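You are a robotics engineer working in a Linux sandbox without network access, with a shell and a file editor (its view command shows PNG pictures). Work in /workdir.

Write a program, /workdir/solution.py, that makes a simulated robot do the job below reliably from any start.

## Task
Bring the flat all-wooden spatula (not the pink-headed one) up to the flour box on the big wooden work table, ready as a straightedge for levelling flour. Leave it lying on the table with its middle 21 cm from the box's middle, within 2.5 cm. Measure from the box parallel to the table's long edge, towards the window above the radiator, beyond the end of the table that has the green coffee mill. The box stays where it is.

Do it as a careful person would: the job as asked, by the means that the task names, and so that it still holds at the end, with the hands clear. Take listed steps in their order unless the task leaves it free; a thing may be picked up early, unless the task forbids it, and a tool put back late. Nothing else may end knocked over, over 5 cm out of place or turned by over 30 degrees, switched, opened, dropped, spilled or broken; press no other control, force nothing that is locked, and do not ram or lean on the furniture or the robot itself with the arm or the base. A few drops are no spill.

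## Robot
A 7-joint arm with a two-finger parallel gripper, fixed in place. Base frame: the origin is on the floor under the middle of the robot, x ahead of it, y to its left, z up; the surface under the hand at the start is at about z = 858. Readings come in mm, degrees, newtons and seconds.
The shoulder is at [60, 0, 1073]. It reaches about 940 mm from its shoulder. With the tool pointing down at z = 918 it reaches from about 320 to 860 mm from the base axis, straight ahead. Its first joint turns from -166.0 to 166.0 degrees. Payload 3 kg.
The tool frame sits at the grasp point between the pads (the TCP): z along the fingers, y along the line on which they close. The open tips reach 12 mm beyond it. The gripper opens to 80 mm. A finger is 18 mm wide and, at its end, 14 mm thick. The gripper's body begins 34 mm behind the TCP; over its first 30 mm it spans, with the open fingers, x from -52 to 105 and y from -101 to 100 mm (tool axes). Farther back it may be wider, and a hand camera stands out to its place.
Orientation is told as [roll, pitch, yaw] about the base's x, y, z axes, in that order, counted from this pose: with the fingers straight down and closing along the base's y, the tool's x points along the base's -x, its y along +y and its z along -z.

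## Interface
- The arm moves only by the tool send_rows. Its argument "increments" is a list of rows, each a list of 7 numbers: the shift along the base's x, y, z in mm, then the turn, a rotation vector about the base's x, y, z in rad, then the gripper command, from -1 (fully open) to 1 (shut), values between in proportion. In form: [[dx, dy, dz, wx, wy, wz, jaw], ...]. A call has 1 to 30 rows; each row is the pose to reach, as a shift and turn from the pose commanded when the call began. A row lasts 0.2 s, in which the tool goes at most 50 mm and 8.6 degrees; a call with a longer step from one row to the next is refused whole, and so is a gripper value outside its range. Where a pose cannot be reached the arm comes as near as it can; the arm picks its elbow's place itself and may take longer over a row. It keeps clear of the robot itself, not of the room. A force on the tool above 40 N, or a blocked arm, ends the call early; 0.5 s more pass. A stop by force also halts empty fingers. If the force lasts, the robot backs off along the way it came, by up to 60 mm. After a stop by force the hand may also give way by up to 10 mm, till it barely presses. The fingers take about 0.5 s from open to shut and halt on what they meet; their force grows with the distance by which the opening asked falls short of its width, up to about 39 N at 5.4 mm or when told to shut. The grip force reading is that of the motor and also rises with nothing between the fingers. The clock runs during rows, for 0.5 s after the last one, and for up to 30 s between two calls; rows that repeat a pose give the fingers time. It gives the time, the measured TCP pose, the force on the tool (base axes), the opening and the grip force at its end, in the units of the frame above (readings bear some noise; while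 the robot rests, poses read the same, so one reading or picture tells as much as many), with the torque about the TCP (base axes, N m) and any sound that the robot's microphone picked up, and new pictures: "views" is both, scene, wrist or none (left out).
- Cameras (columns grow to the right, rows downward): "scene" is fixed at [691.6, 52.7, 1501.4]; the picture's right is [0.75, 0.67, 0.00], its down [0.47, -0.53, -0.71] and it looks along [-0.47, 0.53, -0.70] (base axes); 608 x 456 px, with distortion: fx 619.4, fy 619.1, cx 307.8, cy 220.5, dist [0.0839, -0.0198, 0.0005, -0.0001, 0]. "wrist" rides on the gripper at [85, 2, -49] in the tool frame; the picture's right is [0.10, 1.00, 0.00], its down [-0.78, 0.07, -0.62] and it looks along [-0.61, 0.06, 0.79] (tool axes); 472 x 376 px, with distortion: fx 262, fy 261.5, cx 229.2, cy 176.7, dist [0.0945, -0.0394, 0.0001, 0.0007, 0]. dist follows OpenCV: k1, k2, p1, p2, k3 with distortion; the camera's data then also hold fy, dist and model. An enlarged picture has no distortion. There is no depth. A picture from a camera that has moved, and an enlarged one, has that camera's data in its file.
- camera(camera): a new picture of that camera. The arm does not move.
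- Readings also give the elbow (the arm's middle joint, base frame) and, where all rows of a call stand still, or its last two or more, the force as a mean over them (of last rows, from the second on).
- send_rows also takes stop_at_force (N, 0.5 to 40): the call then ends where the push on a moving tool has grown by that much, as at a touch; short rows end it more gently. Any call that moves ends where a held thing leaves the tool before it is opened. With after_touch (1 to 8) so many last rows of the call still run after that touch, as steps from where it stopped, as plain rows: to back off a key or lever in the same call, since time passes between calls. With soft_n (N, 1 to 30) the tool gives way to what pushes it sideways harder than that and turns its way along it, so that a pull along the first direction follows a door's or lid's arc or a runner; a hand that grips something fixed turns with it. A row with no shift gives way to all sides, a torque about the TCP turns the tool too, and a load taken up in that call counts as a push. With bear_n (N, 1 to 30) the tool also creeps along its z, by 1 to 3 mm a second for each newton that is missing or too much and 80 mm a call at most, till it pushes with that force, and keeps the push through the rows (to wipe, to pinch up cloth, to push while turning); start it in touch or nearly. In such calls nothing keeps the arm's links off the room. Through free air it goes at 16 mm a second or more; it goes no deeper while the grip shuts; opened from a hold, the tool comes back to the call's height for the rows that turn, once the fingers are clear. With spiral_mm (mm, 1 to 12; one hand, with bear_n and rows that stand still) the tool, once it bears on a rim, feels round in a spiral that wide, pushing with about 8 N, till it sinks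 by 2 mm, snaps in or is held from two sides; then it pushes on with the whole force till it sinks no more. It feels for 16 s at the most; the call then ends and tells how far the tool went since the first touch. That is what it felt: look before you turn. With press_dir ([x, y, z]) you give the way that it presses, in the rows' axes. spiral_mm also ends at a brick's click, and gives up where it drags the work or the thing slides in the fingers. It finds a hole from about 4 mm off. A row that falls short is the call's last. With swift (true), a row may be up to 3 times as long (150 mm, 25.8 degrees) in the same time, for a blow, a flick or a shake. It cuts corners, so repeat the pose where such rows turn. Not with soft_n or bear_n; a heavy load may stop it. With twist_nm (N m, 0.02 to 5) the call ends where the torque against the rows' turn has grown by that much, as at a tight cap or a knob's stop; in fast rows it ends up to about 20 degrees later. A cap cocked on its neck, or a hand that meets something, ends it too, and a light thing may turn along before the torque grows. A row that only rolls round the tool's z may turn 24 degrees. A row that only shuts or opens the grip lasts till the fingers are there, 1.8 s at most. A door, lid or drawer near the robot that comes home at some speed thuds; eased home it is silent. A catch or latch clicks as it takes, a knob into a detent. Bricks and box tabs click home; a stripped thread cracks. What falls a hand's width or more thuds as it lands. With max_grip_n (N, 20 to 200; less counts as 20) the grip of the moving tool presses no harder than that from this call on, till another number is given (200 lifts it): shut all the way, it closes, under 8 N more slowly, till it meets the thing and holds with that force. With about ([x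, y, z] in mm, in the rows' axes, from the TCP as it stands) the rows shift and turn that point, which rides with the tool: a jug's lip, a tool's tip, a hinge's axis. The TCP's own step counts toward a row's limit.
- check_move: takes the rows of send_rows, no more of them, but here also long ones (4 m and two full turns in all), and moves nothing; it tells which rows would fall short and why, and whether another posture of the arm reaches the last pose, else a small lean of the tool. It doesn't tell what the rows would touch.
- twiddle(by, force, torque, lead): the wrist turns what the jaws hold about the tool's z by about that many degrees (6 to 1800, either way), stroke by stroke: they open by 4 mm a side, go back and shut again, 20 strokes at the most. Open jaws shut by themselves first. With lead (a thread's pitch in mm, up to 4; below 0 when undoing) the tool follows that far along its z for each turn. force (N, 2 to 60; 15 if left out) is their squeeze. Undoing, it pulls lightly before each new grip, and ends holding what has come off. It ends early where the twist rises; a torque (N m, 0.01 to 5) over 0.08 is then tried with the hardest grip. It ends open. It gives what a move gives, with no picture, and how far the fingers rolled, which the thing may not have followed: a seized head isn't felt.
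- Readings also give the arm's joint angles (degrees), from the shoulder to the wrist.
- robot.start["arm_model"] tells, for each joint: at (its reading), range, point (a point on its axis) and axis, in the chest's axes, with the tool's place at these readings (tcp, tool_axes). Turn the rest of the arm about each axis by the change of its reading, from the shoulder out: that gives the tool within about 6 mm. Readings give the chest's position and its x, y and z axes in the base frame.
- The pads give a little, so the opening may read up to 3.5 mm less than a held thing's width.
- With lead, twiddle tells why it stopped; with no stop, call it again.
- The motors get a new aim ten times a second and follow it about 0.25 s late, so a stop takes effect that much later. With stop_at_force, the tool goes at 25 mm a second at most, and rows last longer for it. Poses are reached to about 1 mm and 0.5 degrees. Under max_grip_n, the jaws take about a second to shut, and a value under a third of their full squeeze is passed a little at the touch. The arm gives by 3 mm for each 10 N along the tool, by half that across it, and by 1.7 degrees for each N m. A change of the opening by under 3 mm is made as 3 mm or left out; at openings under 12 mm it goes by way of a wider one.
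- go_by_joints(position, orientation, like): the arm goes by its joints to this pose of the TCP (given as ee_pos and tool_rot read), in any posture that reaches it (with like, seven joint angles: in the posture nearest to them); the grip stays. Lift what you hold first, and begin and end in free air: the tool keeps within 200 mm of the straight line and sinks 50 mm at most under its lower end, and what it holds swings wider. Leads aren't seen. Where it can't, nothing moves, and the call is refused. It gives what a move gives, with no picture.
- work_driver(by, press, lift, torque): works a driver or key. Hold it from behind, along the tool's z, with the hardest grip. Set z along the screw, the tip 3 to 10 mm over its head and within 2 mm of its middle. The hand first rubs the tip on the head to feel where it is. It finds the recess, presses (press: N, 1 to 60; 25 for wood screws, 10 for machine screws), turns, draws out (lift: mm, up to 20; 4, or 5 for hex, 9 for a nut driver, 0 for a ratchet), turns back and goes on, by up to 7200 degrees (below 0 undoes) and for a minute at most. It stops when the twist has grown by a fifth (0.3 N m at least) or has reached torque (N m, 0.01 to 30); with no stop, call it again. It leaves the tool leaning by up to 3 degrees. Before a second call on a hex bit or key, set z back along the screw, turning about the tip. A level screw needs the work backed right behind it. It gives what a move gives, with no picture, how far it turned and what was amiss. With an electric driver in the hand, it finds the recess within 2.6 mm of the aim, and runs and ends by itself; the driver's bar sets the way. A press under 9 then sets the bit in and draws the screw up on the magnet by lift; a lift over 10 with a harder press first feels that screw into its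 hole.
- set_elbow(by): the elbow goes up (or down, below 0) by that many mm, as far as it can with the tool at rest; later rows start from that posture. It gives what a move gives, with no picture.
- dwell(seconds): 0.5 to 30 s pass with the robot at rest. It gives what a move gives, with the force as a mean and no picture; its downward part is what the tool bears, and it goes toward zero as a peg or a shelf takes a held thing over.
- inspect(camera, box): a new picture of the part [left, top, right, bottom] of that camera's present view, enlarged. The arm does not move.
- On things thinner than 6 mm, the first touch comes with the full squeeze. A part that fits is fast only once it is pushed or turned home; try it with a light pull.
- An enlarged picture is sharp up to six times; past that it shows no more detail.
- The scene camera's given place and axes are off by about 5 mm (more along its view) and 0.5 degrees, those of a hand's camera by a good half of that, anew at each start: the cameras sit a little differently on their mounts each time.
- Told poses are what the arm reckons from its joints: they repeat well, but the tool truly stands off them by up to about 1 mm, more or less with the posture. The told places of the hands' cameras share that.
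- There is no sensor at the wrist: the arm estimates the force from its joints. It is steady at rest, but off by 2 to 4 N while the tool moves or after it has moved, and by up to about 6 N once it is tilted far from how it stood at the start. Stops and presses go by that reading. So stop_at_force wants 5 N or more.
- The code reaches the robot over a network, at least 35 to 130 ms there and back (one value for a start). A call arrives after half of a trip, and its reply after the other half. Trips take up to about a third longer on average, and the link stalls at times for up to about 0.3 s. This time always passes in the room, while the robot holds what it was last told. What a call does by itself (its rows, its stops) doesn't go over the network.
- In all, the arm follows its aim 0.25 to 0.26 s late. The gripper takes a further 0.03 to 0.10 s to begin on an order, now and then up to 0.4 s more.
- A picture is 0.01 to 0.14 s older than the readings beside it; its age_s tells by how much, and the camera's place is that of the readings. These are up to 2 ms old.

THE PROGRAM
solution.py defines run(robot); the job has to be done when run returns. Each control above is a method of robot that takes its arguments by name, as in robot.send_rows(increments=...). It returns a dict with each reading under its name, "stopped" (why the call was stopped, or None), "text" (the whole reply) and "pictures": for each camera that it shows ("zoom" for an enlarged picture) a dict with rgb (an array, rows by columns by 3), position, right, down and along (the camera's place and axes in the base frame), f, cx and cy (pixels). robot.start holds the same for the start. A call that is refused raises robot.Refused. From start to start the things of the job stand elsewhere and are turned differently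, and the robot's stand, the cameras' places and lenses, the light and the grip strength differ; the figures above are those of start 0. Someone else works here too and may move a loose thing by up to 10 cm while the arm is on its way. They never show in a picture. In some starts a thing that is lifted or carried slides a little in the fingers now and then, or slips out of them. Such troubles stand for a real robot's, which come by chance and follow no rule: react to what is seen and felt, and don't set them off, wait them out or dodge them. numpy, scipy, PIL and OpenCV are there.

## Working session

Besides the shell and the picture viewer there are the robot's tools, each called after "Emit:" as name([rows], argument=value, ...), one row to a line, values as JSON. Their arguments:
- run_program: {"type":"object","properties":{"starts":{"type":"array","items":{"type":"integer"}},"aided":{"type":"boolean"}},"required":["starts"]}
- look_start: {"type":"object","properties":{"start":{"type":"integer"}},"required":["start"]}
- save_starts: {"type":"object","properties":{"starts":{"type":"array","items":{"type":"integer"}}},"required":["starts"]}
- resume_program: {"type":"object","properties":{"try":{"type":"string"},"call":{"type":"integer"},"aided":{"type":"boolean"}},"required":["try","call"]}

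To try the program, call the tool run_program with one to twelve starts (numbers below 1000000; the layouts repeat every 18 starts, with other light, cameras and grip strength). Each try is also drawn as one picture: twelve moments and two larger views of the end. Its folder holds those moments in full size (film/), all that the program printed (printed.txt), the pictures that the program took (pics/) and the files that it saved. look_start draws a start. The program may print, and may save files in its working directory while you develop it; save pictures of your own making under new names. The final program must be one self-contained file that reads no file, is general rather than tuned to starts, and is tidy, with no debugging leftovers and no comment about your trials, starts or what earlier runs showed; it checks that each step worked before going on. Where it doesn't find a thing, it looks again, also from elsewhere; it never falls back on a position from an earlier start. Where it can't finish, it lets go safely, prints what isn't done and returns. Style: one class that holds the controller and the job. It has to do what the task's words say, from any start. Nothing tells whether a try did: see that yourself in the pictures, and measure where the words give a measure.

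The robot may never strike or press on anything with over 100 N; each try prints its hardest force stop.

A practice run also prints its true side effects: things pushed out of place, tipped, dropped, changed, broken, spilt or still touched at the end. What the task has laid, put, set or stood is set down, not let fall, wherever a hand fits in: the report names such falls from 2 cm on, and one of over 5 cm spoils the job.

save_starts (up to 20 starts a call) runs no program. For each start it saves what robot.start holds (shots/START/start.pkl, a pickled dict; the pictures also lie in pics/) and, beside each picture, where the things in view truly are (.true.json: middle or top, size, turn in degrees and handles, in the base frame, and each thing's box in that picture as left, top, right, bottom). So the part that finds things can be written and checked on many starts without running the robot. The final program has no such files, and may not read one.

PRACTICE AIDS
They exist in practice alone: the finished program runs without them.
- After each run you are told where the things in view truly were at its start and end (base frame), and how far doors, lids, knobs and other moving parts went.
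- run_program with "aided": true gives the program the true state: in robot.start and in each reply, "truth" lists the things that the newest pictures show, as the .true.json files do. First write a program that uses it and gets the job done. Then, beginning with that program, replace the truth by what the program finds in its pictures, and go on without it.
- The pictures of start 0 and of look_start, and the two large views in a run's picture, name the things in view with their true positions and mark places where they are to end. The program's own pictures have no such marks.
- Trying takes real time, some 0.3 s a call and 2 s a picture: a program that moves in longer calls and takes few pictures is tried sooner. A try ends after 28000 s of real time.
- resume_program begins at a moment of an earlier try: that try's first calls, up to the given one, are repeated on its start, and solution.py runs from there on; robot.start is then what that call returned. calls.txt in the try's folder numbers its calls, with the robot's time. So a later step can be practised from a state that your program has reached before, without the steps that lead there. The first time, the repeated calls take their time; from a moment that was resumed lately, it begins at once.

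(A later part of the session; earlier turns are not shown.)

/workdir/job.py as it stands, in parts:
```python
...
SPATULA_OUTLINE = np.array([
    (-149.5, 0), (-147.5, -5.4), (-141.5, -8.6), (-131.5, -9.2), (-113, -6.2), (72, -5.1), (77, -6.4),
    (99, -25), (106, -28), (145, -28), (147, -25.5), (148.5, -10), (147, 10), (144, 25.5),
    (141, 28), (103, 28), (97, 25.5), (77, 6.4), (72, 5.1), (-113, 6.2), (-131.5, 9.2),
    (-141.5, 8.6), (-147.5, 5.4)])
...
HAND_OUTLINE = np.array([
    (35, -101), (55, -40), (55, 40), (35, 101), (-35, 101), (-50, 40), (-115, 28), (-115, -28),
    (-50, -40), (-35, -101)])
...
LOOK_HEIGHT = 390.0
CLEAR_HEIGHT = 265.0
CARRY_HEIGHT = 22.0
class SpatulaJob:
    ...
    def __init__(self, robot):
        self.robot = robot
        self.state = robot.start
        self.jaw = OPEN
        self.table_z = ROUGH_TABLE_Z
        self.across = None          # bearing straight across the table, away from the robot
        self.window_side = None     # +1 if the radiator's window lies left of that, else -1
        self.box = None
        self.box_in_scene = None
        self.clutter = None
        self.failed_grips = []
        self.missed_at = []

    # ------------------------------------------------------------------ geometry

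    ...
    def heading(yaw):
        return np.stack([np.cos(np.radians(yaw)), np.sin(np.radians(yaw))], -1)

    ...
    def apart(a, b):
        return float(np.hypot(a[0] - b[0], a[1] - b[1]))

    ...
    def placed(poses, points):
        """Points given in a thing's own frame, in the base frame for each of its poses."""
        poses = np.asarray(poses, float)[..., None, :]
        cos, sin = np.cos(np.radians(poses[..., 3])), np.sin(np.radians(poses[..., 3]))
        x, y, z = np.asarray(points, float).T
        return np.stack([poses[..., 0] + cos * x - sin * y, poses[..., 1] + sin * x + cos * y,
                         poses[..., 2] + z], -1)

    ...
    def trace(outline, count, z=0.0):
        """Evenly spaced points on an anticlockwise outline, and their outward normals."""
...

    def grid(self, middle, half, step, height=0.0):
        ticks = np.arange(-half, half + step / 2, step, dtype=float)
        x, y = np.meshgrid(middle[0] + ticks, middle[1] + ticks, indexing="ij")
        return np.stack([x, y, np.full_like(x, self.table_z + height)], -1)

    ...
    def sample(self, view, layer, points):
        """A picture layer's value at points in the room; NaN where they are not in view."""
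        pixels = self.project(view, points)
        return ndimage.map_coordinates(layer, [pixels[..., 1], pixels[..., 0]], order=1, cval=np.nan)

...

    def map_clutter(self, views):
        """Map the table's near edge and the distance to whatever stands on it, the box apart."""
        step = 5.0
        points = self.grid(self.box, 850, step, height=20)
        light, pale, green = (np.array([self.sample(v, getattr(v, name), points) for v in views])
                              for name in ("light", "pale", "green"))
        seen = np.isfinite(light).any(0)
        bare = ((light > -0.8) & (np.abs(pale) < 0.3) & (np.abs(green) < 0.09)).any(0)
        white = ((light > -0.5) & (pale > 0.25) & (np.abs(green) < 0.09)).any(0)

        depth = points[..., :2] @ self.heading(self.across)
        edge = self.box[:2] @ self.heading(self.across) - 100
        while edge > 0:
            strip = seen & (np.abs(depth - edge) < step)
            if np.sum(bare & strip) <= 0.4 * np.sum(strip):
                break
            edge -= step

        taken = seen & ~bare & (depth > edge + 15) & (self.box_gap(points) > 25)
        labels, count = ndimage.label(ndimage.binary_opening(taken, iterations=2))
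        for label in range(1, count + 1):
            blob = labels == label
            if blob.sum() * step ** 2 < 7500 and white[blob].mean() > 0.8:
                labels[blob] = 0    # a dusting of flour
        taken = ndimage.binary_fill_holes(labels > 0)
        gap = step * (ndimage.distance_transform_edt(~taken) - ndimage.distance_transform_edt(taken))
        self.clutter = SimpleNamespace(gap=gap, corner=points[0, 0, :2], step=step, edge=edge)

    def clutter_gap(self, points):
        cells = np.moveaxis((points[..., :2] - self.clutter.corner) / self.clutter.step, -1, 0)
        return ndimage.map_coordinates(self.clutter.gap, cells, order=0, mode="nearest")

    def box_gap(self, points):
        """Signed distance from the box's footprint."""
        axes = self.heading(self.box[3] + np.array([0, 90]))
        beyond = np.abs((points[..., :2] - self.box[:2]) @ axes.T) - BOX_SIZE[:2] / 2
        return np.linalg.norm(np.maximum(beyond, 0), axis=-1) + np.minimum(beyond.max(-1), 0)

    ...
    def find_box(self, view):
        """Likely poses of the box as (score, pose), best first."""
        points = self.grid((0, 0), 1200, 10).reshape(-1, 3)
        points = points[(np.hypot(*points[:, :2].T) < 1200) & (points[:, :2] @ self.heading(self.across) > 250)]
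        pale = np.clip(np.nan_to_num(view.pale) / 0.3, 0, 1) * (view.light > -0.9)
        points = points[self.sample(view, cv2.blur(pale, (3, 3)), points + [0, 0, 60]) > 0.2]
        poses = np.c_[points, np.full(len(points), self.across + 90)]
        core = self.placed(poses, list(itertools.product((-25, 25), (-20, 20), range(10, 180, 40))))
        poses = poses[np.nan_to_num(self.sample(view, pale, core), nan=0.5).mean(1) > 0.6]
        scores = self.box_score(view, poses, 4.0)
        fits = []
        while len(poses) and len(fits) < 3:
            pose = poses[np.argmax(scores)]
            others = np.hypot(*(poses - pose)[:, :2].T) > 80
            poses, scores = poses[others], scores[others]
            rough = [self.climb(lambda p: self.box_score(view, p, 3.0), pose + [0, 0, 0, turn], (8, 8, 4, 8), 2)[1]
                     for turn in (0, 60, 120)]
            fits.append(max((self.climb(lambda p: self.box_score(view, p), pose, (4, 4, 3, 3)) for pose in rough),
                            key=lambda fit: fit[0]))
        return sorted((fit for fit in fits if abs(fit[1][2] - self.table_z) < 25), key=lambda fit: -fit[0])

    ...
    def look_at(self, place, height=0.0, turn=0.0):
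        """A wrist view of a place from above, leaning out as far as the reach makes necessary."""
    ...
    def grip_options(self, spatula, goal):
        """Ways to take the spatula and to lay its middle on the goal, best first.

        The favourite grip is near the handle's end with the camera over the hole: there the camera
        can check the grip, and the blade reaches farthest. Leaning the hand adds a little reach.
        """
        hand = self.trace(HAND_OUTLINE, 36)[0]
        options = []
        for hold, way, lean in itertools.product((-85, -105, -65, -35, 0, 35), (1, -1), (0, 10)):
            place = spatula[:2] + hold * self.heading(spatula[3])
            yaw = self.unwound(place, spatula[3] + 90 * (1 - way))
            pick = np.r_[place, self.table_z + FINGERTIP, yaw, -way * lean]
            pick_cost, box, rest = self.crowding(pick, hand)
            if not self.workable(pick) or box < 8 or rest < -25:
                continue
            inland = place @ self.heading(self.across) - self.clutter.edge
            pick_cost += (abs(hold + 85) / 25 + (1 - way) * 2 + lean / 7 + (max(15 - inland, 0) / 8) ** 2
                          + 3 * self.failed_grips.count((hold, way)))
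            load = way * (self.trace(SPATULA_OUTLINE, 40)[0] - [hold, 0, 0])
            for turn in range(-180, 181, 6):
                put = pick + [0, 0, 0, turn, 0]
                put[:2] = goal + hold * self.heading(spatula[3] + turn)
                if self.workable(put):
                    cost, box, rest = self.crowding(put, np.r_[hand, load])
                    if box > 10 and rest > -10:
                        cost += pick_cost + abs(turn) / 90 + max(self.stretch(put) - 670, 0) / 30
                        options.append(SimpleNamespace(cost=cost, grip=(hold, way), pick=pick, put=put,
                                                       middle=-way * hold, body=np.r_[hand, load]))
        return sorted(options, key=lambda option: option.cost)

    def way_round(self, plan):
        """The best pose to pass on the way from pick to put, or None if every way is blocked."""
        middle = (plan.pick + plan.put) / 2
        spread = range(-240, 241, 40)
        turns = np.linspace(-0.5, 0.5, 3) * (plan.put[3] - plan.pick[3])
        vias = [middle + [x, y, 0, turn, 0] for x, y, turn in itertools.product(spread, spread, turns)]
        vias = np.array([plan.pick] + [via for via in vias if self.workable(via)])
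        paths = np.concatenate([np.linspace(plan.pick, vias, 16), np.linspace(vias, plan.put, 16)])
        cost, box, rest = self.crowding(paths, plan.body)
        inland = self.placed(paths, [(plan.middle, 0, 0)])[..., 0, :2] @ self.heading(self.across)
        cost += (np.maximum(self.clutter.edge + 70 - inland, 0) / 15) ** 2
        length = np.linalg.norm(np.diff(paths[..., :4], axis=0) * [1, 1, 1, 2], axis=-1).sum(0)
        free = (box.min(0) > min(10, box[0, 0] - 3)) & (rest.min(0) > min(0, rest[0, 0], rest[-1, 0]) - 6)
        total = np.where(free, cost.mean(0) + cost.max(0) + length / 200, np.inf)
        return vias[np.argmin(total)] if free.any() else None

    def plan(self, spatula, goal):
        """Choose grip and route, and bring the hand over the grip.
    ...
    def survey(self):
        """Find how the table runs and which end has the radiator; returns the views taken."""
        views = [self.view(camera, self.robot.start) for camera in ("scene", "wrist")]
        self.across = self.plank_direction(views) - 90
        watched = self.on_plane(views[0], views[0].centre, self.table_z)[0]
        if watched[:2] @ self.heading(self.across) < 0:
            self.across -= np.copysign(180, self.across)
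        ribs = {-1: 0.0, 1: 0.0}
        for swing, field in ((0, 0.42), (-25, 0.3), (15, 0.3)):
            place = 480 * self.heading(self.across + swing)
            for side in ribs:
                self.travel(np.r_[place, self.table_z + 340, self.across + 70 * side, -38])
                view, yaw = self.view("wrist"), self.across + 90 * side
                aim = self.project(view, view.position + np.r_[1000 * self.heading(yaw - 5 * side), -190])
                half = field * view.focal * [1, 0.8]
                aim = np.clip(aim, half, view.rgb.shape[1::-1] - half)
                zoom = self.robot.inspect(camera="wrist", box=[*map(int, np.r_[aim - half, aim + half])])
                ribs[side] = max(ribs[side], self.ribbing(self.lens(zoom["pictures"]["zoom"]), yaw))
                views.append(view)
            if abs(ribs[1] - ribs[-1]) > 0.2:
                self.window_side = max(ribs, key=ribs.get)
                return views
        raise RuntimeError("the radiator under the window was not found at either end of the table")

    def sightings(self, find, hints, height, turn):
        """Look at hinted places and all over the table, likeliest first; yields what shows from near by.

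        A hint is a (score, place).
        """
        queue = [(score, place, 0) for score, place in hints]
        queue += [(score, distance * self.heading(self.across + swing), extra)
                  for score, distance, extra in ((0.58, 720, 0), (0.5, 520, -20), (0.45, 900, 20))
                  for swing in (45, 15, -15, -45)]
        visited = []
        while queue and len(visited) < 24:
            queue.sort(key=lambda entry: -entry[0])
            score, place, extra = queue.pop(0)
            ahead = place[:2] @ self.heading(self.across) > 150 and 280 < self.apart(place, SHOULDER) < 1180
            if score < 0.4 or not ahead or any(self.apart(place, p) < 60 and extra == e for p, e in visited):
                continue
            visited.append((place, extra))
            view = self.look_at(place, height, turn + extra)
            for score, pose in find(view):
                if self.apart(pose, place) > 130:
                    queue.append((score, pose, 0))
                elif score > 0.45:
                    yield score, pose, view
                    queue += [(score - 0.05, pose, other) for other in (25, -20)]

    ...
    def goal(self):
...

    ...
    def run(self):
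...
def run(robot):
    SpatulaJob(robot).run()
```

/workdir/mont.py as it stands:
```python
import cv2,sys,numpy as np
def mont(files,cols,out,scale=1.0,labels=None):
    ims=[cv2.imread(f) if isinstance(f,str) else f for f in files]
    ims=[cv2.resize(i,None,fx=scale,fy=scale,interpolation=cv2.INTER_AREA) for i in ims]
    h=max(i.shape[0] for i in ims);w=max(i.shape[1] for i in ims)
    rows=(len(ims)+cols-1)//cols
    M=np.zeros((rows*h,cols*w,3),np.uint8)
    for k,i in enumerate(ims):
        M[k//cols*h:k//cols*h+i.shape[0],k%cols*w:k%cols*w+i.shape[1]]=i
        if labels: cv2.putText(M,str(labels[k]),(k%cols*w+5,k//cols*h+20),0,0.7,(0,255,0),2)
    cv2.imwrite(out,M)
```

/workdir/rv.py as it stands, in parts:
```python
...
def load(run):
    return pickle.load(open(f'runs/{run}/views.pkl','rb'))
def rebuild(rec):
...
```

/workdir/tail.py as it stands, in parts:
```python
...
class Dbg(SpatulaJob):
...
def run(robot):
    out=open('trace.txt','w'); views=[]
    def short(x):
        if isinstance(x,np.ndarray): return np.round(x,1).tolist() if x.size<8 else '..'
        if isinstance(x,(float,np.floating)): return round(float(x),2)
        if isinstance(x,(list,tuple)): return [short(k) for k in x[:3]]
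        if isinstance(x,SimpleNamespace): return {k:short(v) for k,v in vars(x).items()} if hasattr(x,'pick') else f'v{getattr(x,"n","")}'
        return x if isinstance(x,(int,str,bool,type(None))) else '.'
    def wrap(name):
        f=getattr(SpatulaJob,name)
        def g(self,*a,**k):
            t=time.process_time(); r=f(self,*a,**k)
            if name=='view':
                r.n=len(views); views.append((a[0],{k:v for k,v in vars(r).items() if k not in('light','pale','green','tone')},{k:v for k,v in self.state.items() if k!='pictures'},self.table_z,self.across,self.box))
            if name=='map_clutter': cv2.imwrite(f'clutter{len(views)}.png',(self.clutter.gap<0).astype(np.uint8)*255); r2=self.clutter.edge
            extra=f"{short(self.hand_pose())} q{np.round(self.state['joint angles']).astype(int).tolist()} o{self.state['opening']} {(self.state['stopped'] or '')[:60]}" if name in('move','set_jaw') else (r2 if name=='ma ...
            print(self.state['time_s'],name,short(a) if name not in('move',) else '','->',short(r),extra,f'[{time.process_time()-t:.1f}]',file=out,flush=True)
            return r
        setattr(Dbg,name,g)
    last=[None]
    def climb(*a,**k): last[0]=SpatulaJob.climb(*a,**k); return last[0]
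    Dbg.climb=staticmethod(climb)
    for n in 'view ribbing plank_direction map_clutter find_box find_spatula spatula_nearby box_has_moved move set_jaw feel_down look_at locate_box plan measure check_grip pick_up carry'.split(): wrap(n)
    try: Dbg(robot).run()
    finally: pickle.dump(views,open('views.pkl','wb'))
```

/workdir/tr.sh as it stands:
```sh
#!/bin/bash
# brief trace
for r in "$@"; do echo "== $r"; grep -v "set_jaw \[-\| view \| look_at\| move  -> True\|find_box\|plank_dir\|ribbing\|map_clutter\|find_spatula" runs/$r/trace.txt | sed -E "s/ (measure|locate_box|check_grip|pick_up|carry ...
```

```bash
cd /workdir && W=175 ./tr.sh 009_start2 009_start4 009_start9 009_start13 | grep -v "check_grip\|box_has\|feel_down\|locate_box\|changed by as\|carry\|set_jaw"; grep -h "spatula_nearby" runs/009*/trace.txt | sed -E 's/.* -> (None|\[.*\]) \[([0-9.]+), .*/\2/' | sort -n | head -8 | tr '\n' ' '; grep "move  -> False" runs/009*/trace.txt | grep -v "changed by as\|held thing" | cut -c1-200
```

```text
== 009_start2
26.0 measure -> [692.3, 209.3, 848.8, 130.6] [[477.0, 617.0, 848.8, 142.0], 848.75, 52.0] [3.4]
31.5 plan [[692.3, 209.3, 848.8, 130.6], [642.5, 487.7]] -> {cost: 0.33, grip: [-85, 1], pick: [747.7, 144.8, 861.2, 130.7, 0.0], put: [658.2, 404.2, 861.2, 100.7, 0.0], middl
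37.4 spatula_nearby [[692.3, 209.3, 848.8, 130.6]] -> [690.9, 215.4, 848.8, 130.9] [0.93, [690.9, 215.4, 848.8, 130.9]] [0.1]
42.6 spatula_nearby [[692.3, 209.3, 852.5, 130.6]] -> [693.4, 213.2, 852.5, 130.6] [0.93, [693.4, 213.2, 852.5, 130.6]] [0.1]
44.1 spatula_nearby [[692.2, 209.4, 852.5, 130.6]] -> [691.3, 211.3, 852.5, 131.9] [0.96, [691.3, 211.3, 852.5, 131.9]] [0.1]
44.1 pick_up -> True  [0.2]
47.3 move  -> False [725.0, 211.1, 888.5, 123.1, 0.2] q[14, 38, 4, 91, -4, 51, -103] o0.0 stopped in row 6: the held thing left the tool; the commande [0.0]
65.7 measure -> [684.1, 248.0, 852.5, 127.4] [[477.0, 617.0, 848.8, 142.0], 852.5, 52.0] [2.6]
71.7 plan [[684.1, 248.0, 852.5, 127.4], [642.5, 487.7]] -> {cost: 0.27, grip: [-85, 1], pick: [735.7, 180.4, 865.0, 127.4, 0.0], put: [662.1, 405.0, 865.0, 103.4, 0.0], middl
77.8 spatula_nearby [[684.1, 248.0, 852.5, 127.4]] -> [686.0, 252.8, 852.5, 126.8] [0.96, [686.0, 252.8, 852.5, 126.8]] [0.1]
83.6 spatula_nearby [[684.1, 248.0, 852.8, 127.4]] -> [686.5, 251.8, 852.8, 126.8] [0.91, [686.5, 251.8, 852.8, 126.8]] [0.1]
85.1 spatula_nearby [[683.0, 247.9, 852.8, 127.7]] -> [681.8, 248.5, 852.8, 129.4] [0.98, [681.8, 248.5, 852.8, 129.4]] [0.1]
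85.1 pick_up -> True  [0.2]
90.4 spatula_nearby [[642.2, 487.9, 874.8, 103.2]] -> [643.1, 488.3, 874.8, 104.4] [0.99, [643.1, 488.3, 874.8, 104.4]] [0.1]
111.3 measure -> [646.0, 487.4, 852.8, 104.0] [[477.0, 617.0, 848.6, 142.0], 852.8, 52.0] [1.7]
== 009_start4
28.7 measure -> [359.5, 532.3, 860.5, 95.1] [[594.0, 576.0, 860.5, 83.2], 860.5, -6.0] [3.4]
33.3 plan [[359.5, 532.3, 860.5, 95.1], [572.0, 367.2]] -> {cost: 0.33, grip: [-85, 1], pick: [367.1, 447.6, 873.0, 95.1, 0.0], put: [620.9, 297.6, 873.0, 125.1, 0.0], middle:
39.2 spatula_nearby [[359.5, 532.3, 860.5, 95.1]] -> None [0.9, [354.1, 484.1, 860.5, 94.8]] [0.1]
39.2 pick_up -> False  [0.1]
57.5 measure -> [353.4, 467.6, 860.5, 94.9] [[594.0, 576.0, 860.2, 83.2], 860.5, -6.0] [3.1]
61.3 plan [[353.4, 467.6, 860.5, 94.9], [572.0, 367.2]] -> {cost: 0.33, grip: [-85, 1], pick: [360.8, 383.0, 873.0, 94.9, 0.0], put: [620.7, 297.5, 873.0, 125.0, 0.0], middle:
67.3 spatula_nearby [[353.4, 467.6, 860.5, 94.9]] -> [354.7, 470.3, 860.5, 94.9] [0.96, [354.7, 470.3, 860.5, 94.9]] [0.0]
72.1 spatula_nearby [[353.4, 467.6, 864.4, 94.9]] -> [356.9, 468.3, 864.4, 93.9] [0.96, [356.9, 468.3, 864.4, 93.9]] [0.1]
73.5 spatula_nearby [[354.2, 467.5, 864.4, 94.8]] -> [353.9, 468.0, 864.4, 94.6] [0.99, [353.9, 468.0, 864.4, 94.6]] [0.1]
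73.5 pick_up -> True  [0.2]
78.2 move  -> False [495.7, 338.7, 899.7, 110.8, 0.1] q[39, 15, -1, 127, 1, 39, -73] o0.0 stopped in row 11: the held thing left the tool; the command [0.0]
95.4 measure -> [434.8, 428.8, 864.4, 106.4] [[594.0, 576.0, 860.2, 83.2], 864.4, -6.0] [2.9]
99.9 plan [[434.8, 428.8, 864.4, 106.4], [572.0, 367.2]] -> {cost: 0.2, grip: [-85, 1], pick: [458.8, 347.2, 876.9, 106.4, 0.0], put: [620.0, 297.0, 876.9, 124.4, 0.0], middle
105.8 spatula_nearby [[434.8, 428.8, 864.4, 106.4]] -> [438.3, 431.8, 864.4, 106.4] [0.96, [438.3, 431.8, 864.4, 106.4]] [0.1]
111.6 spatula_nearby [[434.8, 428.8, 864.0, 106.4]] -> [438.3, 431.8, 864.0, 106.1] [0.95, [438.3, 431.8, 864.0, 106.1]] [0.0]
113.1 spatula_nearby [[435.9, 428.8, 864.0, 106.3]] -> [436.1, 431.7, 864.0, 105.5] [0.9, [436.1, 431.7, 864.0, 105.5]] [0.0]
113.1 pick_up -> True  [0.2]
117.9 spatula_nearby [[572.5, 367.0, 886.0, 124.0]] -> [573.4, 368.5, 886.0, 123.0] [0.98, [573.4, 368.5, 886.0, 123.0]] [0.0]
139.4 measure -> [568.5, 363.8, 864.0, 124.4] [[594.0, 576.0, 860.5, 83.2], 864.0, -6.0] [1.5]
== 009_start9
29.0 measure -> [419.2, 185.9, 862.2, 85.8] [[606.0, 577.0, 862.2, 84.0], 862.25, -6.5] [3.4]
33.3 plan [[419.2, 185.9, 862.2, 85.8], [582.2, 368.3]] -> {cost: 5.2, grip: [35, 1], pick: [421.8, 220.8, 874.8, 85.8, 0.0], put: [563.8, 398.1, 874.8, 121.8, 0.0], middle: -
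39.5 spatula_nearby [[419.2, 185.9, 862.2, 85.8]] -> [415.2, 185.2, 862.2, 85.8] [0.98, [415.2, 185.2, 862.2, 85.8]] [0.0]
45.3 spatula_nearby [[419.2, 185.9, 861.2, 85.8]] -> [415.7, 186.7, 861.2, 85.6] [0.98, [415.7, 186.7, 861.2, 85.6]] [0.0]
46.9 spatula_nearby [[418.6, 185.4, 861.2, 85.8]] -> [417.6, 185.5, 861.2, 82.8] [1.0, [417.6, 185.5, 861.2, 82.8]] [0.0]
46.9 pick_up -> True  [0.1]
51.4 move  -> False [481.1, 328.8, 897.2, 85.8, 0.1] q[38, 13, 0, 130, 0, 37, -48] o0.0 stopped in row 9: the held thing left the tool; the commande [0.0]
69.2 measure -> [464.7, 268.3, 861.2, 85.2] [[606.0, 577.0, 862.0, 84.2], 861.2, -6.5] [3.1]
73.7 plan [[464.7, 268.3, 861.2, 85.2], [582.2, 368.3]] -> {cost: 2.81, grip: [-35, 1], pick: [461.7, 233.4, 873.7, 85.2, 0.0], put: [600.4, 338.4, 873.7, 121.2, 0.0], middle:
80.0 spatula_nearby [[464.7, 268.3, 861.2, 85.2]] -> [460.7, 268.6, 861.2, 86.0] [0.99, [460.7, 268.6, 861.2, 86.0]] [0.0]
85.4 spatula_nearby [[464.7, 268.3, 861.4, 85.2]] -> [459.7, 266.1, 861.4, 86.2] [0.92, [459.7, 266.1, 861.4, 86.2]] [0.0]
87.2 spatula_nearby [[465.2, 268.0, 861.4, 85.4]] -> [465.2, 268.1, 861.4, 83.9] [1.0, [465.2, 268.1, 861.4, 83.9]] [0.0]
87.2 pick_up -> True  [0.1]
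93.1 spatula_nearby [[582.3, 368.4, 883.4, 121.0]] -> [583.0, 367.0, 883.4, 118.5] [0.99, [583.0, 367.0, 883.4, 118.5]] [0.0]
115.8 measure -> [583.6, 370.0, 861.4, 121.5] [[606.0, 576.0, 862.4, 264.2], 861.4, -6.5] [1.5]
== 009_start13
27.0 measure -> [386.3, 131.4, 858.0, 90.9] [[665.0, 533.0, 858.0, 83.0], 858.0, -7.0] [3.5]
31.8 plan [[386.3, 131.4, 858.0, 90.9], [639.4, 324.6]] -> {cost: 0.33, grip: [-85, 1], pick: [387.6, 46.4, 870.5, 90.9, 0.0], put: [683.1, 251.6, 870.5, 120.9, 0.0], middle: 
37.7 spatula_nearby [[386.3, 131.4, 858.0, 90.9]] -> None [0.12, [380.0, 120.3, 858.0, 88.2]] [0.1]
37.7 pick_up -> False  [0.1]
55.2 measure -> [458.7, 124.8, 858.0, 86.1] [[665.0, 533.0, 857.5, 83.2], 858.0, -7.0] [3.0]
59.8 plan [[458.7, 124.8, 858.0, 86.1], [639.4, 324.6]] -> {cost: 0.4, grip: [-85, 1], pick: [452.9, 40.0, 870.5, 86.1, 0.0], put: [684.6, 252.6, 870.5, 122.1, 0.0], middle: 8
65.7 spatula_nearby [[458.7, 124.8, 858.0, 86.1]] -> [461.7, 124.6, 858.0, 86.4] [0.96, [461.7, 124.6, 858.0, 86.4]] [0.1]
71.0 spatula_nearby [[458.7, 124.8, 864.8, 86.1]] -> [461.5, 121.2, 864.8, 85.8] [0.81, [461.5, 121.2, 864.8, 85.8]] [0.0]
72.4 spatula_nearby [[458.3, 124.6, 864.8, 86.3]] -> [458.3, 124.6, 864.8, 86.6] [1.0, [458.3, 124.6, 864.8, 86.6]] [0.0]
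72.4 pick_up -> True  [0.2]
75.3 move  -> False [460.2, 103.5, 900.6, 89.6, 0.2] q[25, -5, -11, 154, -2, 31, -73] o0.0 stopped in row 5: the held thing left the tool; the commande [0.0]
92.5 measure -> [450.3, 157.1, 864.8, 87.4] [[665.0, 533.0, 857.6, 83.0], 864.8, -7.0] [2.8]
97.1 plan [[450.3, 157.1, 864.8, 87.4], [639.4, 324.6]] -> {cost: 0.53, grip: [-85, 1], pick: [446.5, 72.1, 877.3, 87.4, 0.0], put: [693.4, 258.9, 877.3, 129.4, 0.0], middle: 
102.9 spatula_nearby [[450.3, 157.1, 864.8, 87.4]] -> [455.3, 154.8, 864.8, 88.2] [0.94, [455.3, 154.8, 864.8, 88.2]] [0.1]
108.6 spatula_nearby [[450.3, 157.1, 864.5, 87.4]] -> [455.7, 153.8, 864.5, 87.4] [0.83, [455.7, 153.8, 864.5, 87.4]] [0.0]
110.2 spatula_nearby [[450.2, 157.1, 864.5, 87.4]] -> [450.2, 157.1, 864.5, 87.4] [1.0, [450.2, 157.1, 864.5, 87.4]] [0.0]
110.2 pick_up -> True  [0.2]
118.2 spatula_nearby [[638.9, 323.2, 886.5, 129.7]] -> [639.4, 322.2, 886.5, 129.7] [0.96, [639.4, 322.2, 886.5, 129.7]] [0.0]
139.8 measure -> [633.9, 323.1, 864.5, 129.5] [[665.0, 533.0, 858.0, 83.2], 864.5, -7.0] [1.4]
0.12 0.68 0.68 0.81 0.83 0.85 0.87 0.89 runs/009_start7/trace.txt:17.2 move  -> False [-235.2, 457.9, 1203.3, 129.2, -19.1] q[164, -18, -37, 120, -12, 56, 2] o80.1  [0.0]
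```

View /workdir/runs/009_start12/film.png

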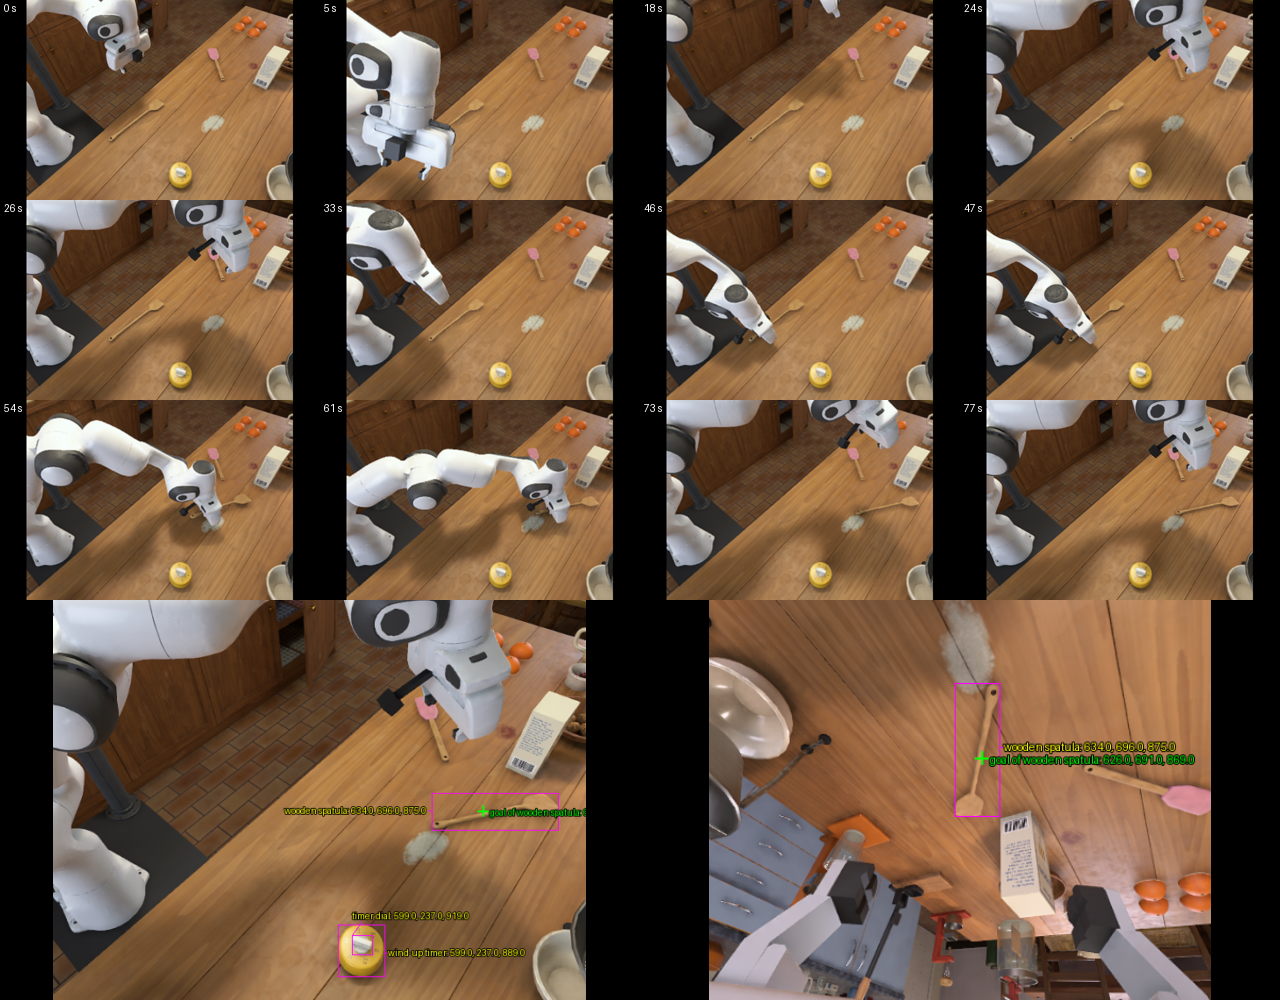

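```bash
cd /workdir && head -14 runs/009_start7/calls.txt | cut -c1-260; grep -il "refus" runs/00[789]*/calls.txt; grep "look_at\|move" runs/009_start7/trace.txt | head -8 | cut -c1-170
cat > cm.py <<'EOF'
from rv import *
import sys,glob,re
ims=[];lab=[]
for f in sorted(sum((glob.glob('runs/'+a) for a in sys.argv[1:]),[])):
    V=load(f[5:]);T=open(f+'/trace.txt').read()
    ns=[int(x) for x in re.findall(r"v(\d+)",re.search(r"map_clutter (.*) ->",T)[1])]
    m=re.search(r"measure .* -> (\[.*?\]) (\[\[.*\]) \[",T);sp=eval(m[1]);box,tz,ac=eval(m[2])
    last=int(re.findall(r"-> v(\d+)",T[:m.start()])[-1]);ns=sorted(set(ns+[last]))
    views=[rebuild(V[n])[1] for n in ns];p=rebuild(V[ns[0]])[0];p.box=np.array(box);p.table_z=tz;p.across=ac;p.window_side=-1
    p.map_clutter(views)
    G=p.grid((p.goal()+sp[:2])/2,480,2.5)
    I=np.array([np.dstack([np.where(np.isfinite(p.sample(v,v.light,G)),p.sample(v,v.rgb[...,k].astype(float),G),np.nan) for k in (2,1,0)]) for v in views])
    a=np.nan_to_num(np.nanmedian(I,0)).astype(np.uint8);g=p.clutter_gap(G)
    a[g<0]=a[g<0]//2+np.array([0,0,127],np.uint8);a[np.abs(G[...,:2]@p.heading(ac)-p.clutter.edge)<2]=(255,255,0);a[np.abs(p.box_gap(G))<2]=(0,255,0)
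    pl=eval(re.search(r"plan .* -> (\{.*\})",T)[1]);hold,way=pl['grip'];a=np.ascontiguousarray(a)
    for k,c in (('pick',(255,0,0)),('via',(255,255,255)),('put',(0,255,0))):
        for o in (np.c_[HAND_OUTLINE,0*HAND_OUTLINE[:,0]],way*(np.c_[SPATULA_OUTLINE,0*SPATULA_OUTLINE[:,0]]-[hold,0,0])):
            P=(p.placed(pl[k],o)[:,:2]-G[0,0,:2])/2.5;cv2.polylines(a,[P[:,::-1].astype(np.int32)],True,c,1)
    ims.append(np.ascontiguousarray(a[::-1,::-1]));lab.append(f[9:])
mont(ims,4,'pics/m.png',1,lab)
EOF
python3 cm.py '009*' 2>/dev/null
```

```text
1 1.2 s send_rows
2 2.9 s go_by_joints
3 3.6 s send_rows
4 3.7 s camera
5 3.8 s inspect
6 8.8 s go_by_joints
7 9.6 s send_rows
8 9.7 s camera
9 9.8 s inspect
10 17.2 s send_rows
11 17.3 s camera
12 20.2 s go_by_joints
13 20.9 s send_rows
14 21.0 s camera
1.2 move  -> True [295.2, 475.4, 1123.3, 0.0, 0.0] q[62, -5, 2, 116, 0, 68, 64] o80.1  [0.0]
3.6 move  -> True [41.8, 477.7, 1198.3, 14.9, -37.9] q[69, -21, 32, 124, -28, 72, 93] o80.1  [0.0]
9.6 move  -> True [42.1, 478.5, 1197.7, 154.8, -37.9] q[97, -23, -14, 130, 34, 64, -85] o80.1  [0.0]
17.2 move  -> False [-235.2, 457.9, 1203.3, 129.2, -19.1] q[164, -18, -37, 120, -12, 56, 2] o80.1  [0.0]
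17.2 look_at [[-462.8, 551.6], 90.0, -22] -> v4  [0.0]
20.9 move  -> True [-139.9, 594.9, 1207.8, 82.7, -6.0] q[106, 9, 4, 89, -4, 77, 28] o80.1  [0.0]
20.9 look_at [[-125.0, 709.1], 90.0, -22] -> v5  [0.0]
24.9 move  -> True [97.7, 626.8, 1207.4, 60.7, -6.1] q[90, 9, -3, 89, -2, 77, 27] o80.1  [0.0]
```

View /workdir/pics/m.png

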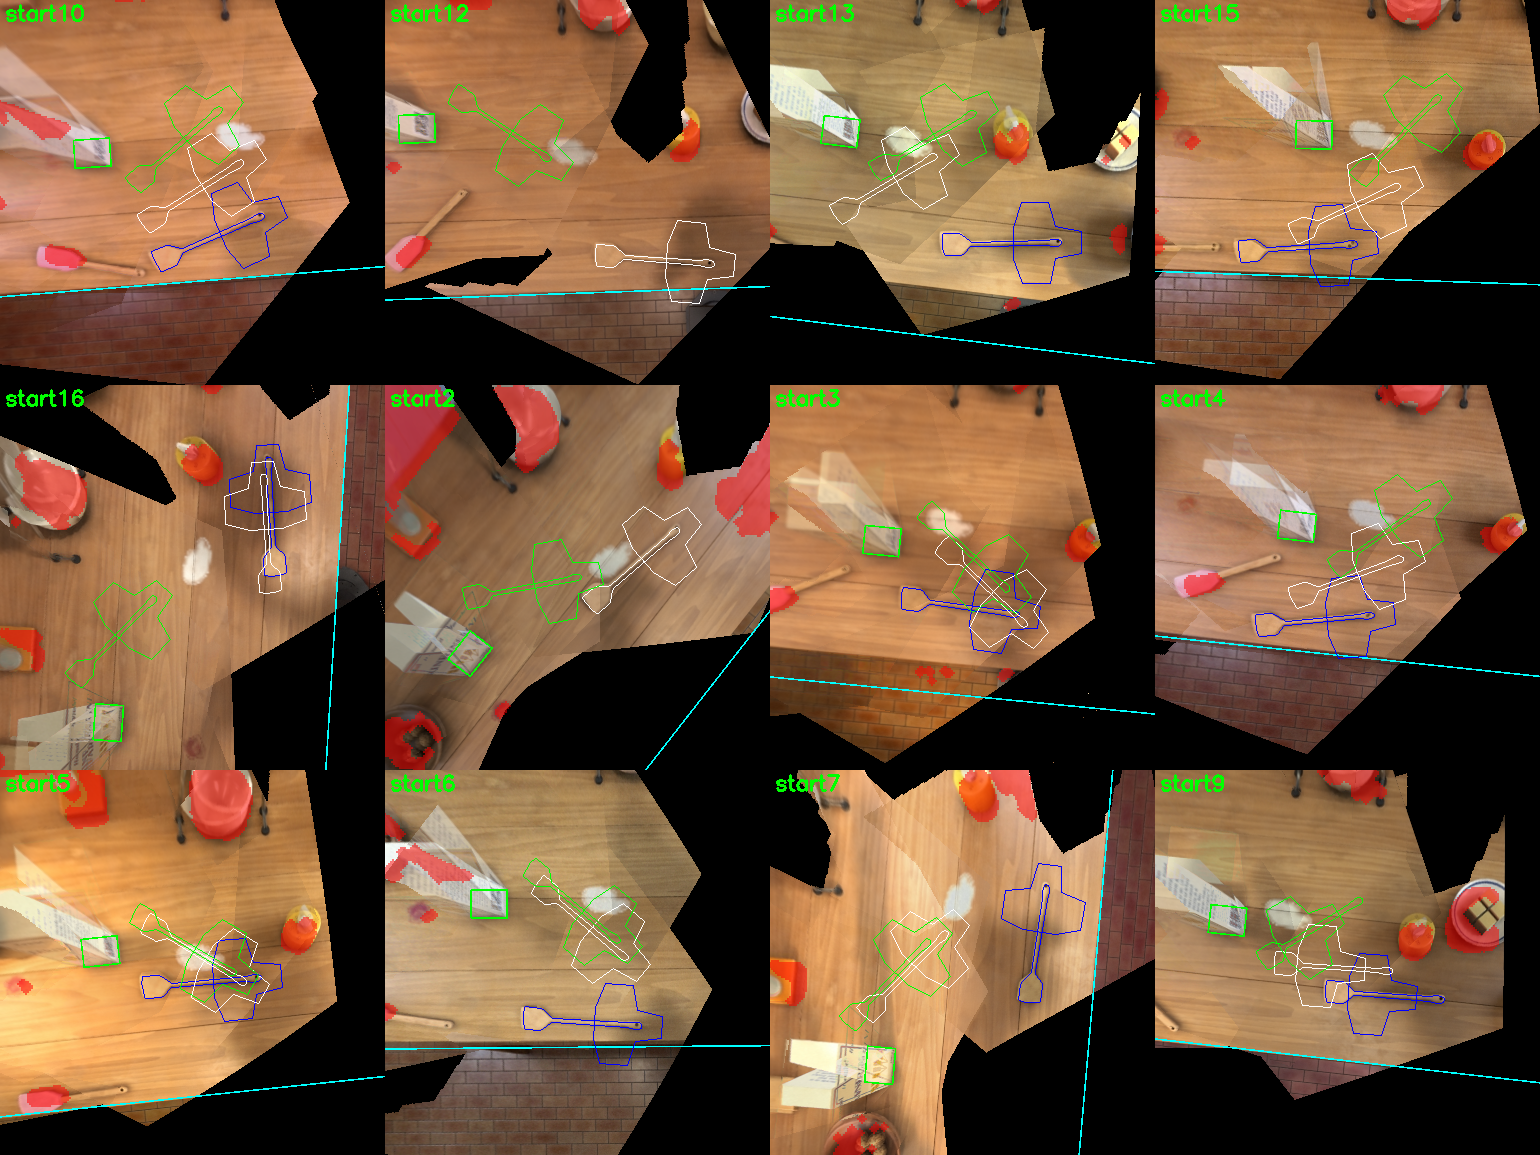

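```bash
cd /workdir && cat > t10.py <<'EOF'
from rv import *
import sys,glob,re,warnings
warnings.simplefilter('ignore')
for f in sorted(glob.glob('runs/009*')):
    V=load(f[5:]);T=open(f+'/trace.txt').read()
    ns=[int(x) for x in re.findall(r"v(\d+)",re.search(r"map_clutter (.*) ->",T)[1])]
    m=re.search(r"measure .* -> (\[.*?\]) (\[\[.*\]) \[",T);sp=eval(m[1]);box,tz,ac=eval(m[2])
    last=int(re.findall(r"-> v(\d+)",T[:m.start()])[-1]);ns=sorted(set(ns+[last]))
    views=[rebuild(V[n])[1] for n in ns];p=rebuild(V[ns[0]])[0];p.box=np.array(box);p.table_z=tz;p.across=ac;p.window_side=-1
    p.map_clutter(views);G=p.grid(p.box,850,5,20)
    L,n=ndimage.label(p.clutter.gap<0);o=f[9:]
    S=[np.array([p.sample(v,getattr(v,k),G) for v in views]) for k in('light','pale','green')]
    for k in range(1,n+1):
        b=L==k;c=(G[b].mean(0)[:2]-p.goal())@p.heading(ac+np.array([0,90])).T
        if np.hypot(*c)<620 and c[0]<60 and b.sum()>40: o+=f' |{c.round().astype(int).tolist()} A{b.sum()*25} '+' '.join(f'{np.nanmedian(s[:,b]):.2f}' for s in S)
    print(o.replace('0.','.'))
EOF
python3 t10.py
```

```text
start10 |[-253, 299] A4425 .17 .48 -.25
start12 |[-306, 230] A4350 .20 .39 -.21 |[-61, -465] A4850 .12 -.51 .27
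start13 |[-179, -515] A2250 -1.08 .03 -.04 |[-260, 393] A4900 .19 .32 -.22 |[21, -223] A6225 .06 -.54 .28 |[-33, 483] A1450 .02 .25 -.17
start15 |[-27, -214] A7100 -.27 -.51 .31 |[50, 608] A3350 -1.04 -.02 -.05
start16 |[-198, -449] A7825 -.08 -.46 .23
start2 |[-9, 483] A12775 -1.02 -.04 -.02 |[-105, -466] A6200 .01 -.65 .33
start3 |[-320, 67] A1325 -.23 -.44 .04 |[-171, 457] A4975 .18 .36 -.21 |[38, -284] A4975 -.31 -.84 .35
start4 |[-169, 429] A4375 .23 .41 -.16 |[30, -300] A6175 -.25 -.41 .23
start5 |[-346, 377] A4675 .04 .49 -.25 |[-11, -288] A6325 -.08 -.37 .19
start6 |[-262, 494] A4125 .23 .39 -.20
start7 |[37, 445] A10150 -1.02 -.03 -.08 |[-237, -512] A22525 .10 .34 -.02
start9 |[-153, 459] A4325 .33 .42 -.14 |[-1, -262] A6475 -.07 -.40 .20 |[1, 504] A1600 -.06 .10 -.17
```

```bash
cd /workdir && cp job.py job_v1.py && python3 - <<'EOF'
s=open('job.py').read()
a=s.index("    def map_clutter(");b=s.index("    def clutter_gap(")
s=s[:a]+'''    def pink_handle(self, views, head):
        """Points along the handle of the pink-headed spatula, which has nearly the table's colour."""
        poses = [(*head, yaw) for yaw in range(0, 360, 2)]
        lines = np.array([self.placed(poses, [(x, y, 0) for x in range(50, 230, 4)]) for y in (-13, 0, 13)])
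        ridge = 0.0
        for view in views:
            right, middle, left = self.sample(view, view.tone, lines)
            ridge += np.nansum(np.tanh((middle - np.maximum(left, right)) / 0.1), 1)
        return lines[1, np.argmax(ridge)]

    def map_clutter(self, views, spatula):
        """Map the table's near edge and the distance to what stands on it, box and spatula apart."""
        step = 5.0
        points = self.grid(self.box, 850, step, height=8)
        light, pale, green = (np.array([self.sample(v, getattr(v, name), points) for v in views])
                              for name in ("light", "pale", "green"))
        seen = np.isfinite(light).any(0)
        woody = (np.abs(pale) < 0.3) & (np.abs(green) < 0.09)
        lit_wood, any_wood = (woody & (light > -0.5)).any(0), (woody & (light > -1.1)).any(0)
        white = ((light > -0.5) & (pale > 0.25) & (np.abs(green) < 0.09)).any(0)

        depth = self.depth(points)
        edge = min(self.depth(self.box), self.depth(spatula)) - 20
        while edge > 0:
            strip = seen & (np.abs(depth - edge) < step)
            if np.sum(lit_wood & strip) <= 0.4 * np.sum(strip):
                break
            edge -= step

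        taken = seen & ~any_wood & (depth > edge + 15) & (self.box_gap(points) > 25)
        taken = ndimage.binary_opening(taken, iterations=2)
        labels, count = ndimage.label(taken)
        for label in range(1, count + 1):
            blob = labels == label
            area = blob.sum() * step ** 2
            if area < 7500 and white[blob].mean() > 0.8:
                taken[blob] = False     # a dusting of flour
            elif 2500 < area < 7500 and np.nanmedian(green[:, blob]) < -0.1:
                for spot in self.pink_handle(views, points[blob].mean(0))[::2]:
                    taken |= np.linalg.norm(points - spot, axis=-1) < 10
        taken = ndimage.binary_fill_holes(taken)
        gap = step * (ndimage.distance_transform_edt(~taken) - ndimage.distance_transform_edt(taken))
        self.clutter = SimpleNamespace(gap=gap, corner=points[0, 0, :2], step=step, edge=edge)

'''+s[b:]
s=s.replace('''    def grid(self, middle''','''    def depth(self, places):
        """How far places lie from the robot, counted straight across the table."""
        return places[..., :2] @ self.heading(self.across)

    def grid(self, middle''')
s=s.replace("(points[:, :2] @ self.heading(self.across) > 250)","(self.depth(points) > 250)")
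s=s.replace("inland = place @ self.heading(self.across) - self.clutter.edge","inland = self.depth(place) - self.clutter.edge")
s=s.replace('''        inland = self.placed(paths, [(plan.middle, 0, 0)])[..., 0, :2] @ self.heading(self.across)
        cost += (np.maximum(self.clutter.edge + 70 - inland, 0) / 15) ** 2
''','''        depth = self.depth(self.placed(paths, [(plan.middle, 0, 0)]))[..., 0]
        over_table = max(self.clutter.edge + 70, min(depth[0, 0], depth[-1, 0]) - 20)
        cost += (np.maximum(over_table - depth, 0) / 15) ** 2
''')
s=s.replace("if watched[:2] @ self.heading(self.across) < 0:","if self.depth(watched) < 0:")
s=s.replace("ahead = place[:2] @ self.heading(self.across) > 150","ahead = self.depth(place) > 150")
s=s.replace('''            views.append(view)
        self.map_clutter(views)
''','''            views += [view, self.look_at(spatula, turn=next(self.other_sides))]
        self.map_clutter(views, spatula)
''')
s=s.replace("        self.missed_at = []\n","        self.missed_at = []\n        self.other_sides = itertools.cycle((30, 50, -45))\n")
s=s.replace("(-85, -105, -65, -35, 0, 35)","(-85, -105, -122, -65, -35, 0, 35, 60)")
s=s.replace("CLEAR_HEIGHT = 265.0","CLEAR_HEIGHT = 280.0")
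open('job.py','w').write(s)
t=open('tail.py').read()
t=t.replace("    try: Dbg(robot).run()","""    class R:
        def __getattr__(s,n):
            f=getattr(robot,n)
            if n not in('go_by_joints','check_move'): return f
            def g(**k):
                try: r=f(**k)
                except robot.Refused as e: print('REFUSED',n,short(k.get('position')),short(k.get('orientation')),e,file=out); raise
                if n=='check_move' and 'fall' in r['text']: print('CHECK',r['text'],file=out)
                return r
            return g
    try: Dbg(R()).run()""").replace("for k in x[:3]]","for k in x[:5 if x and isinstance(x[0],SimpleNamespace) else 3]]")
open('tail.py','w').write(t)
EOF
sed -i 's/p.map_clutter(views)/p.map_clutter(views,np.array(sp))/' cm.py; python3 cm.py '009*'
```

```text
/workdir/cm.py:13: RuntimeWarning: All-NaN slice encountered
  a=np.nan_to_num(np.nanmedian(I,0)).astype(np.uint8);g=p.clutter_gap(G)
```

View /workdir/pics/m.png

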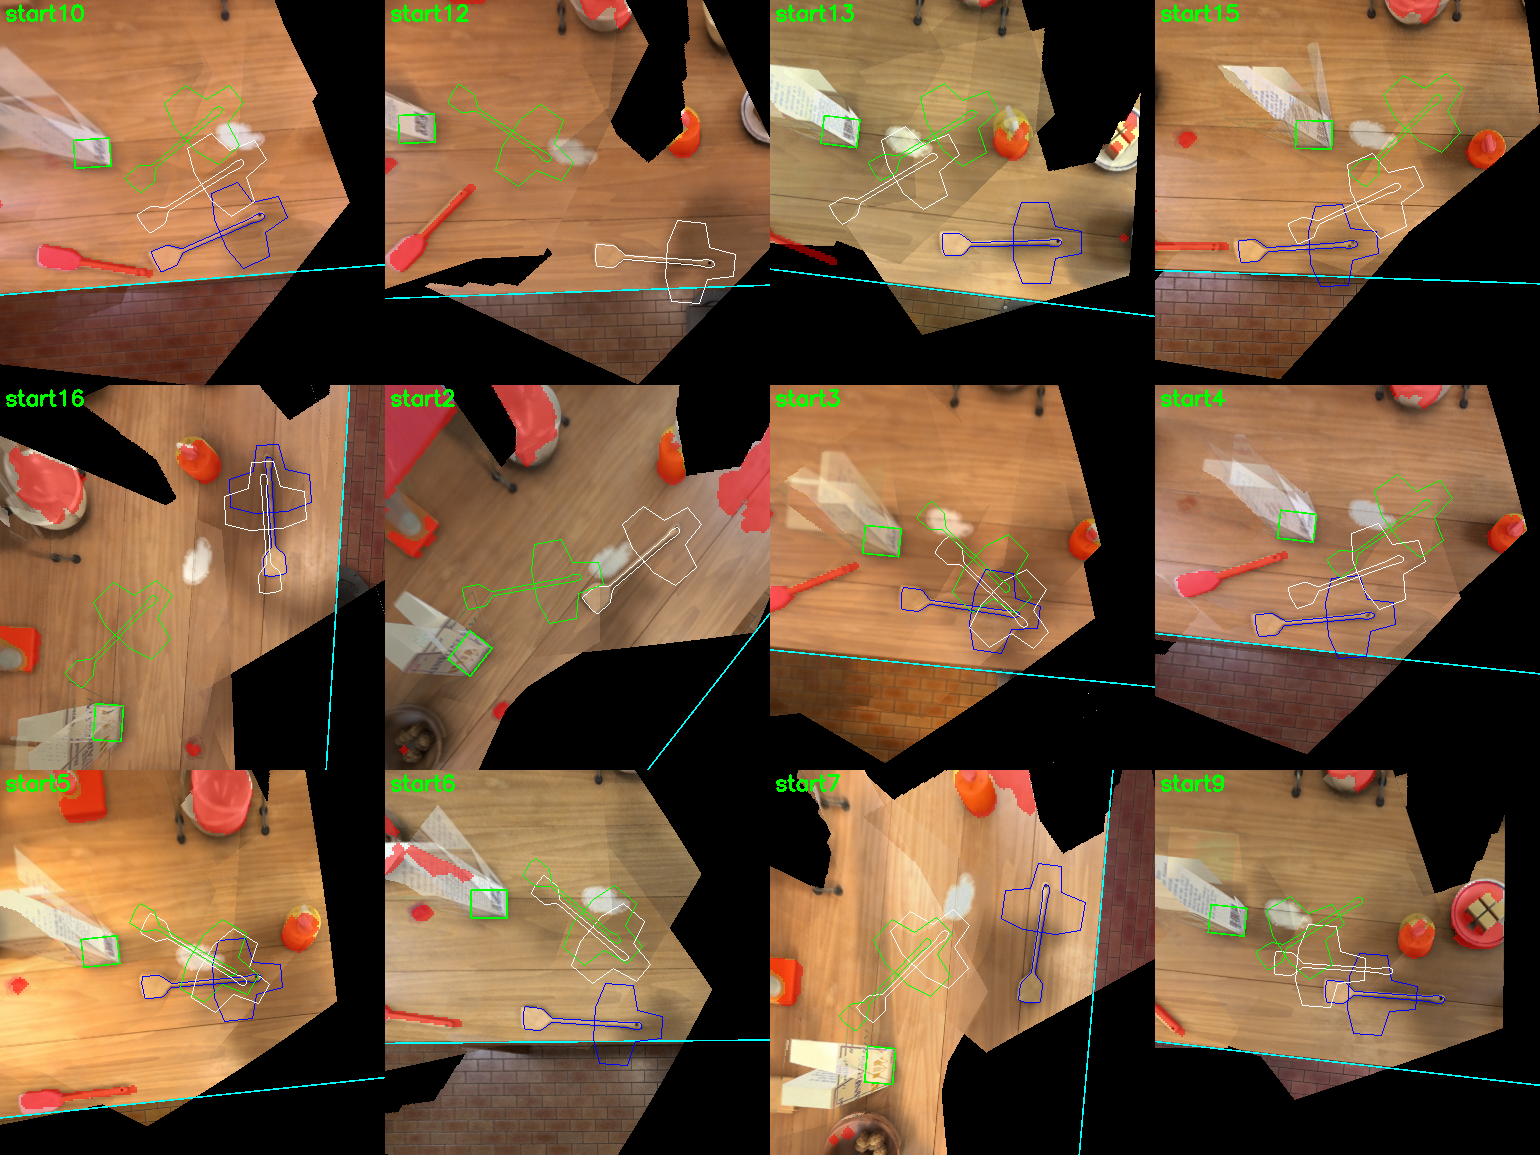

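```bash
cd /workdir && cat job.py tail.py > solution.py && python3 -c "import solution"
```

```text
(no output)
```

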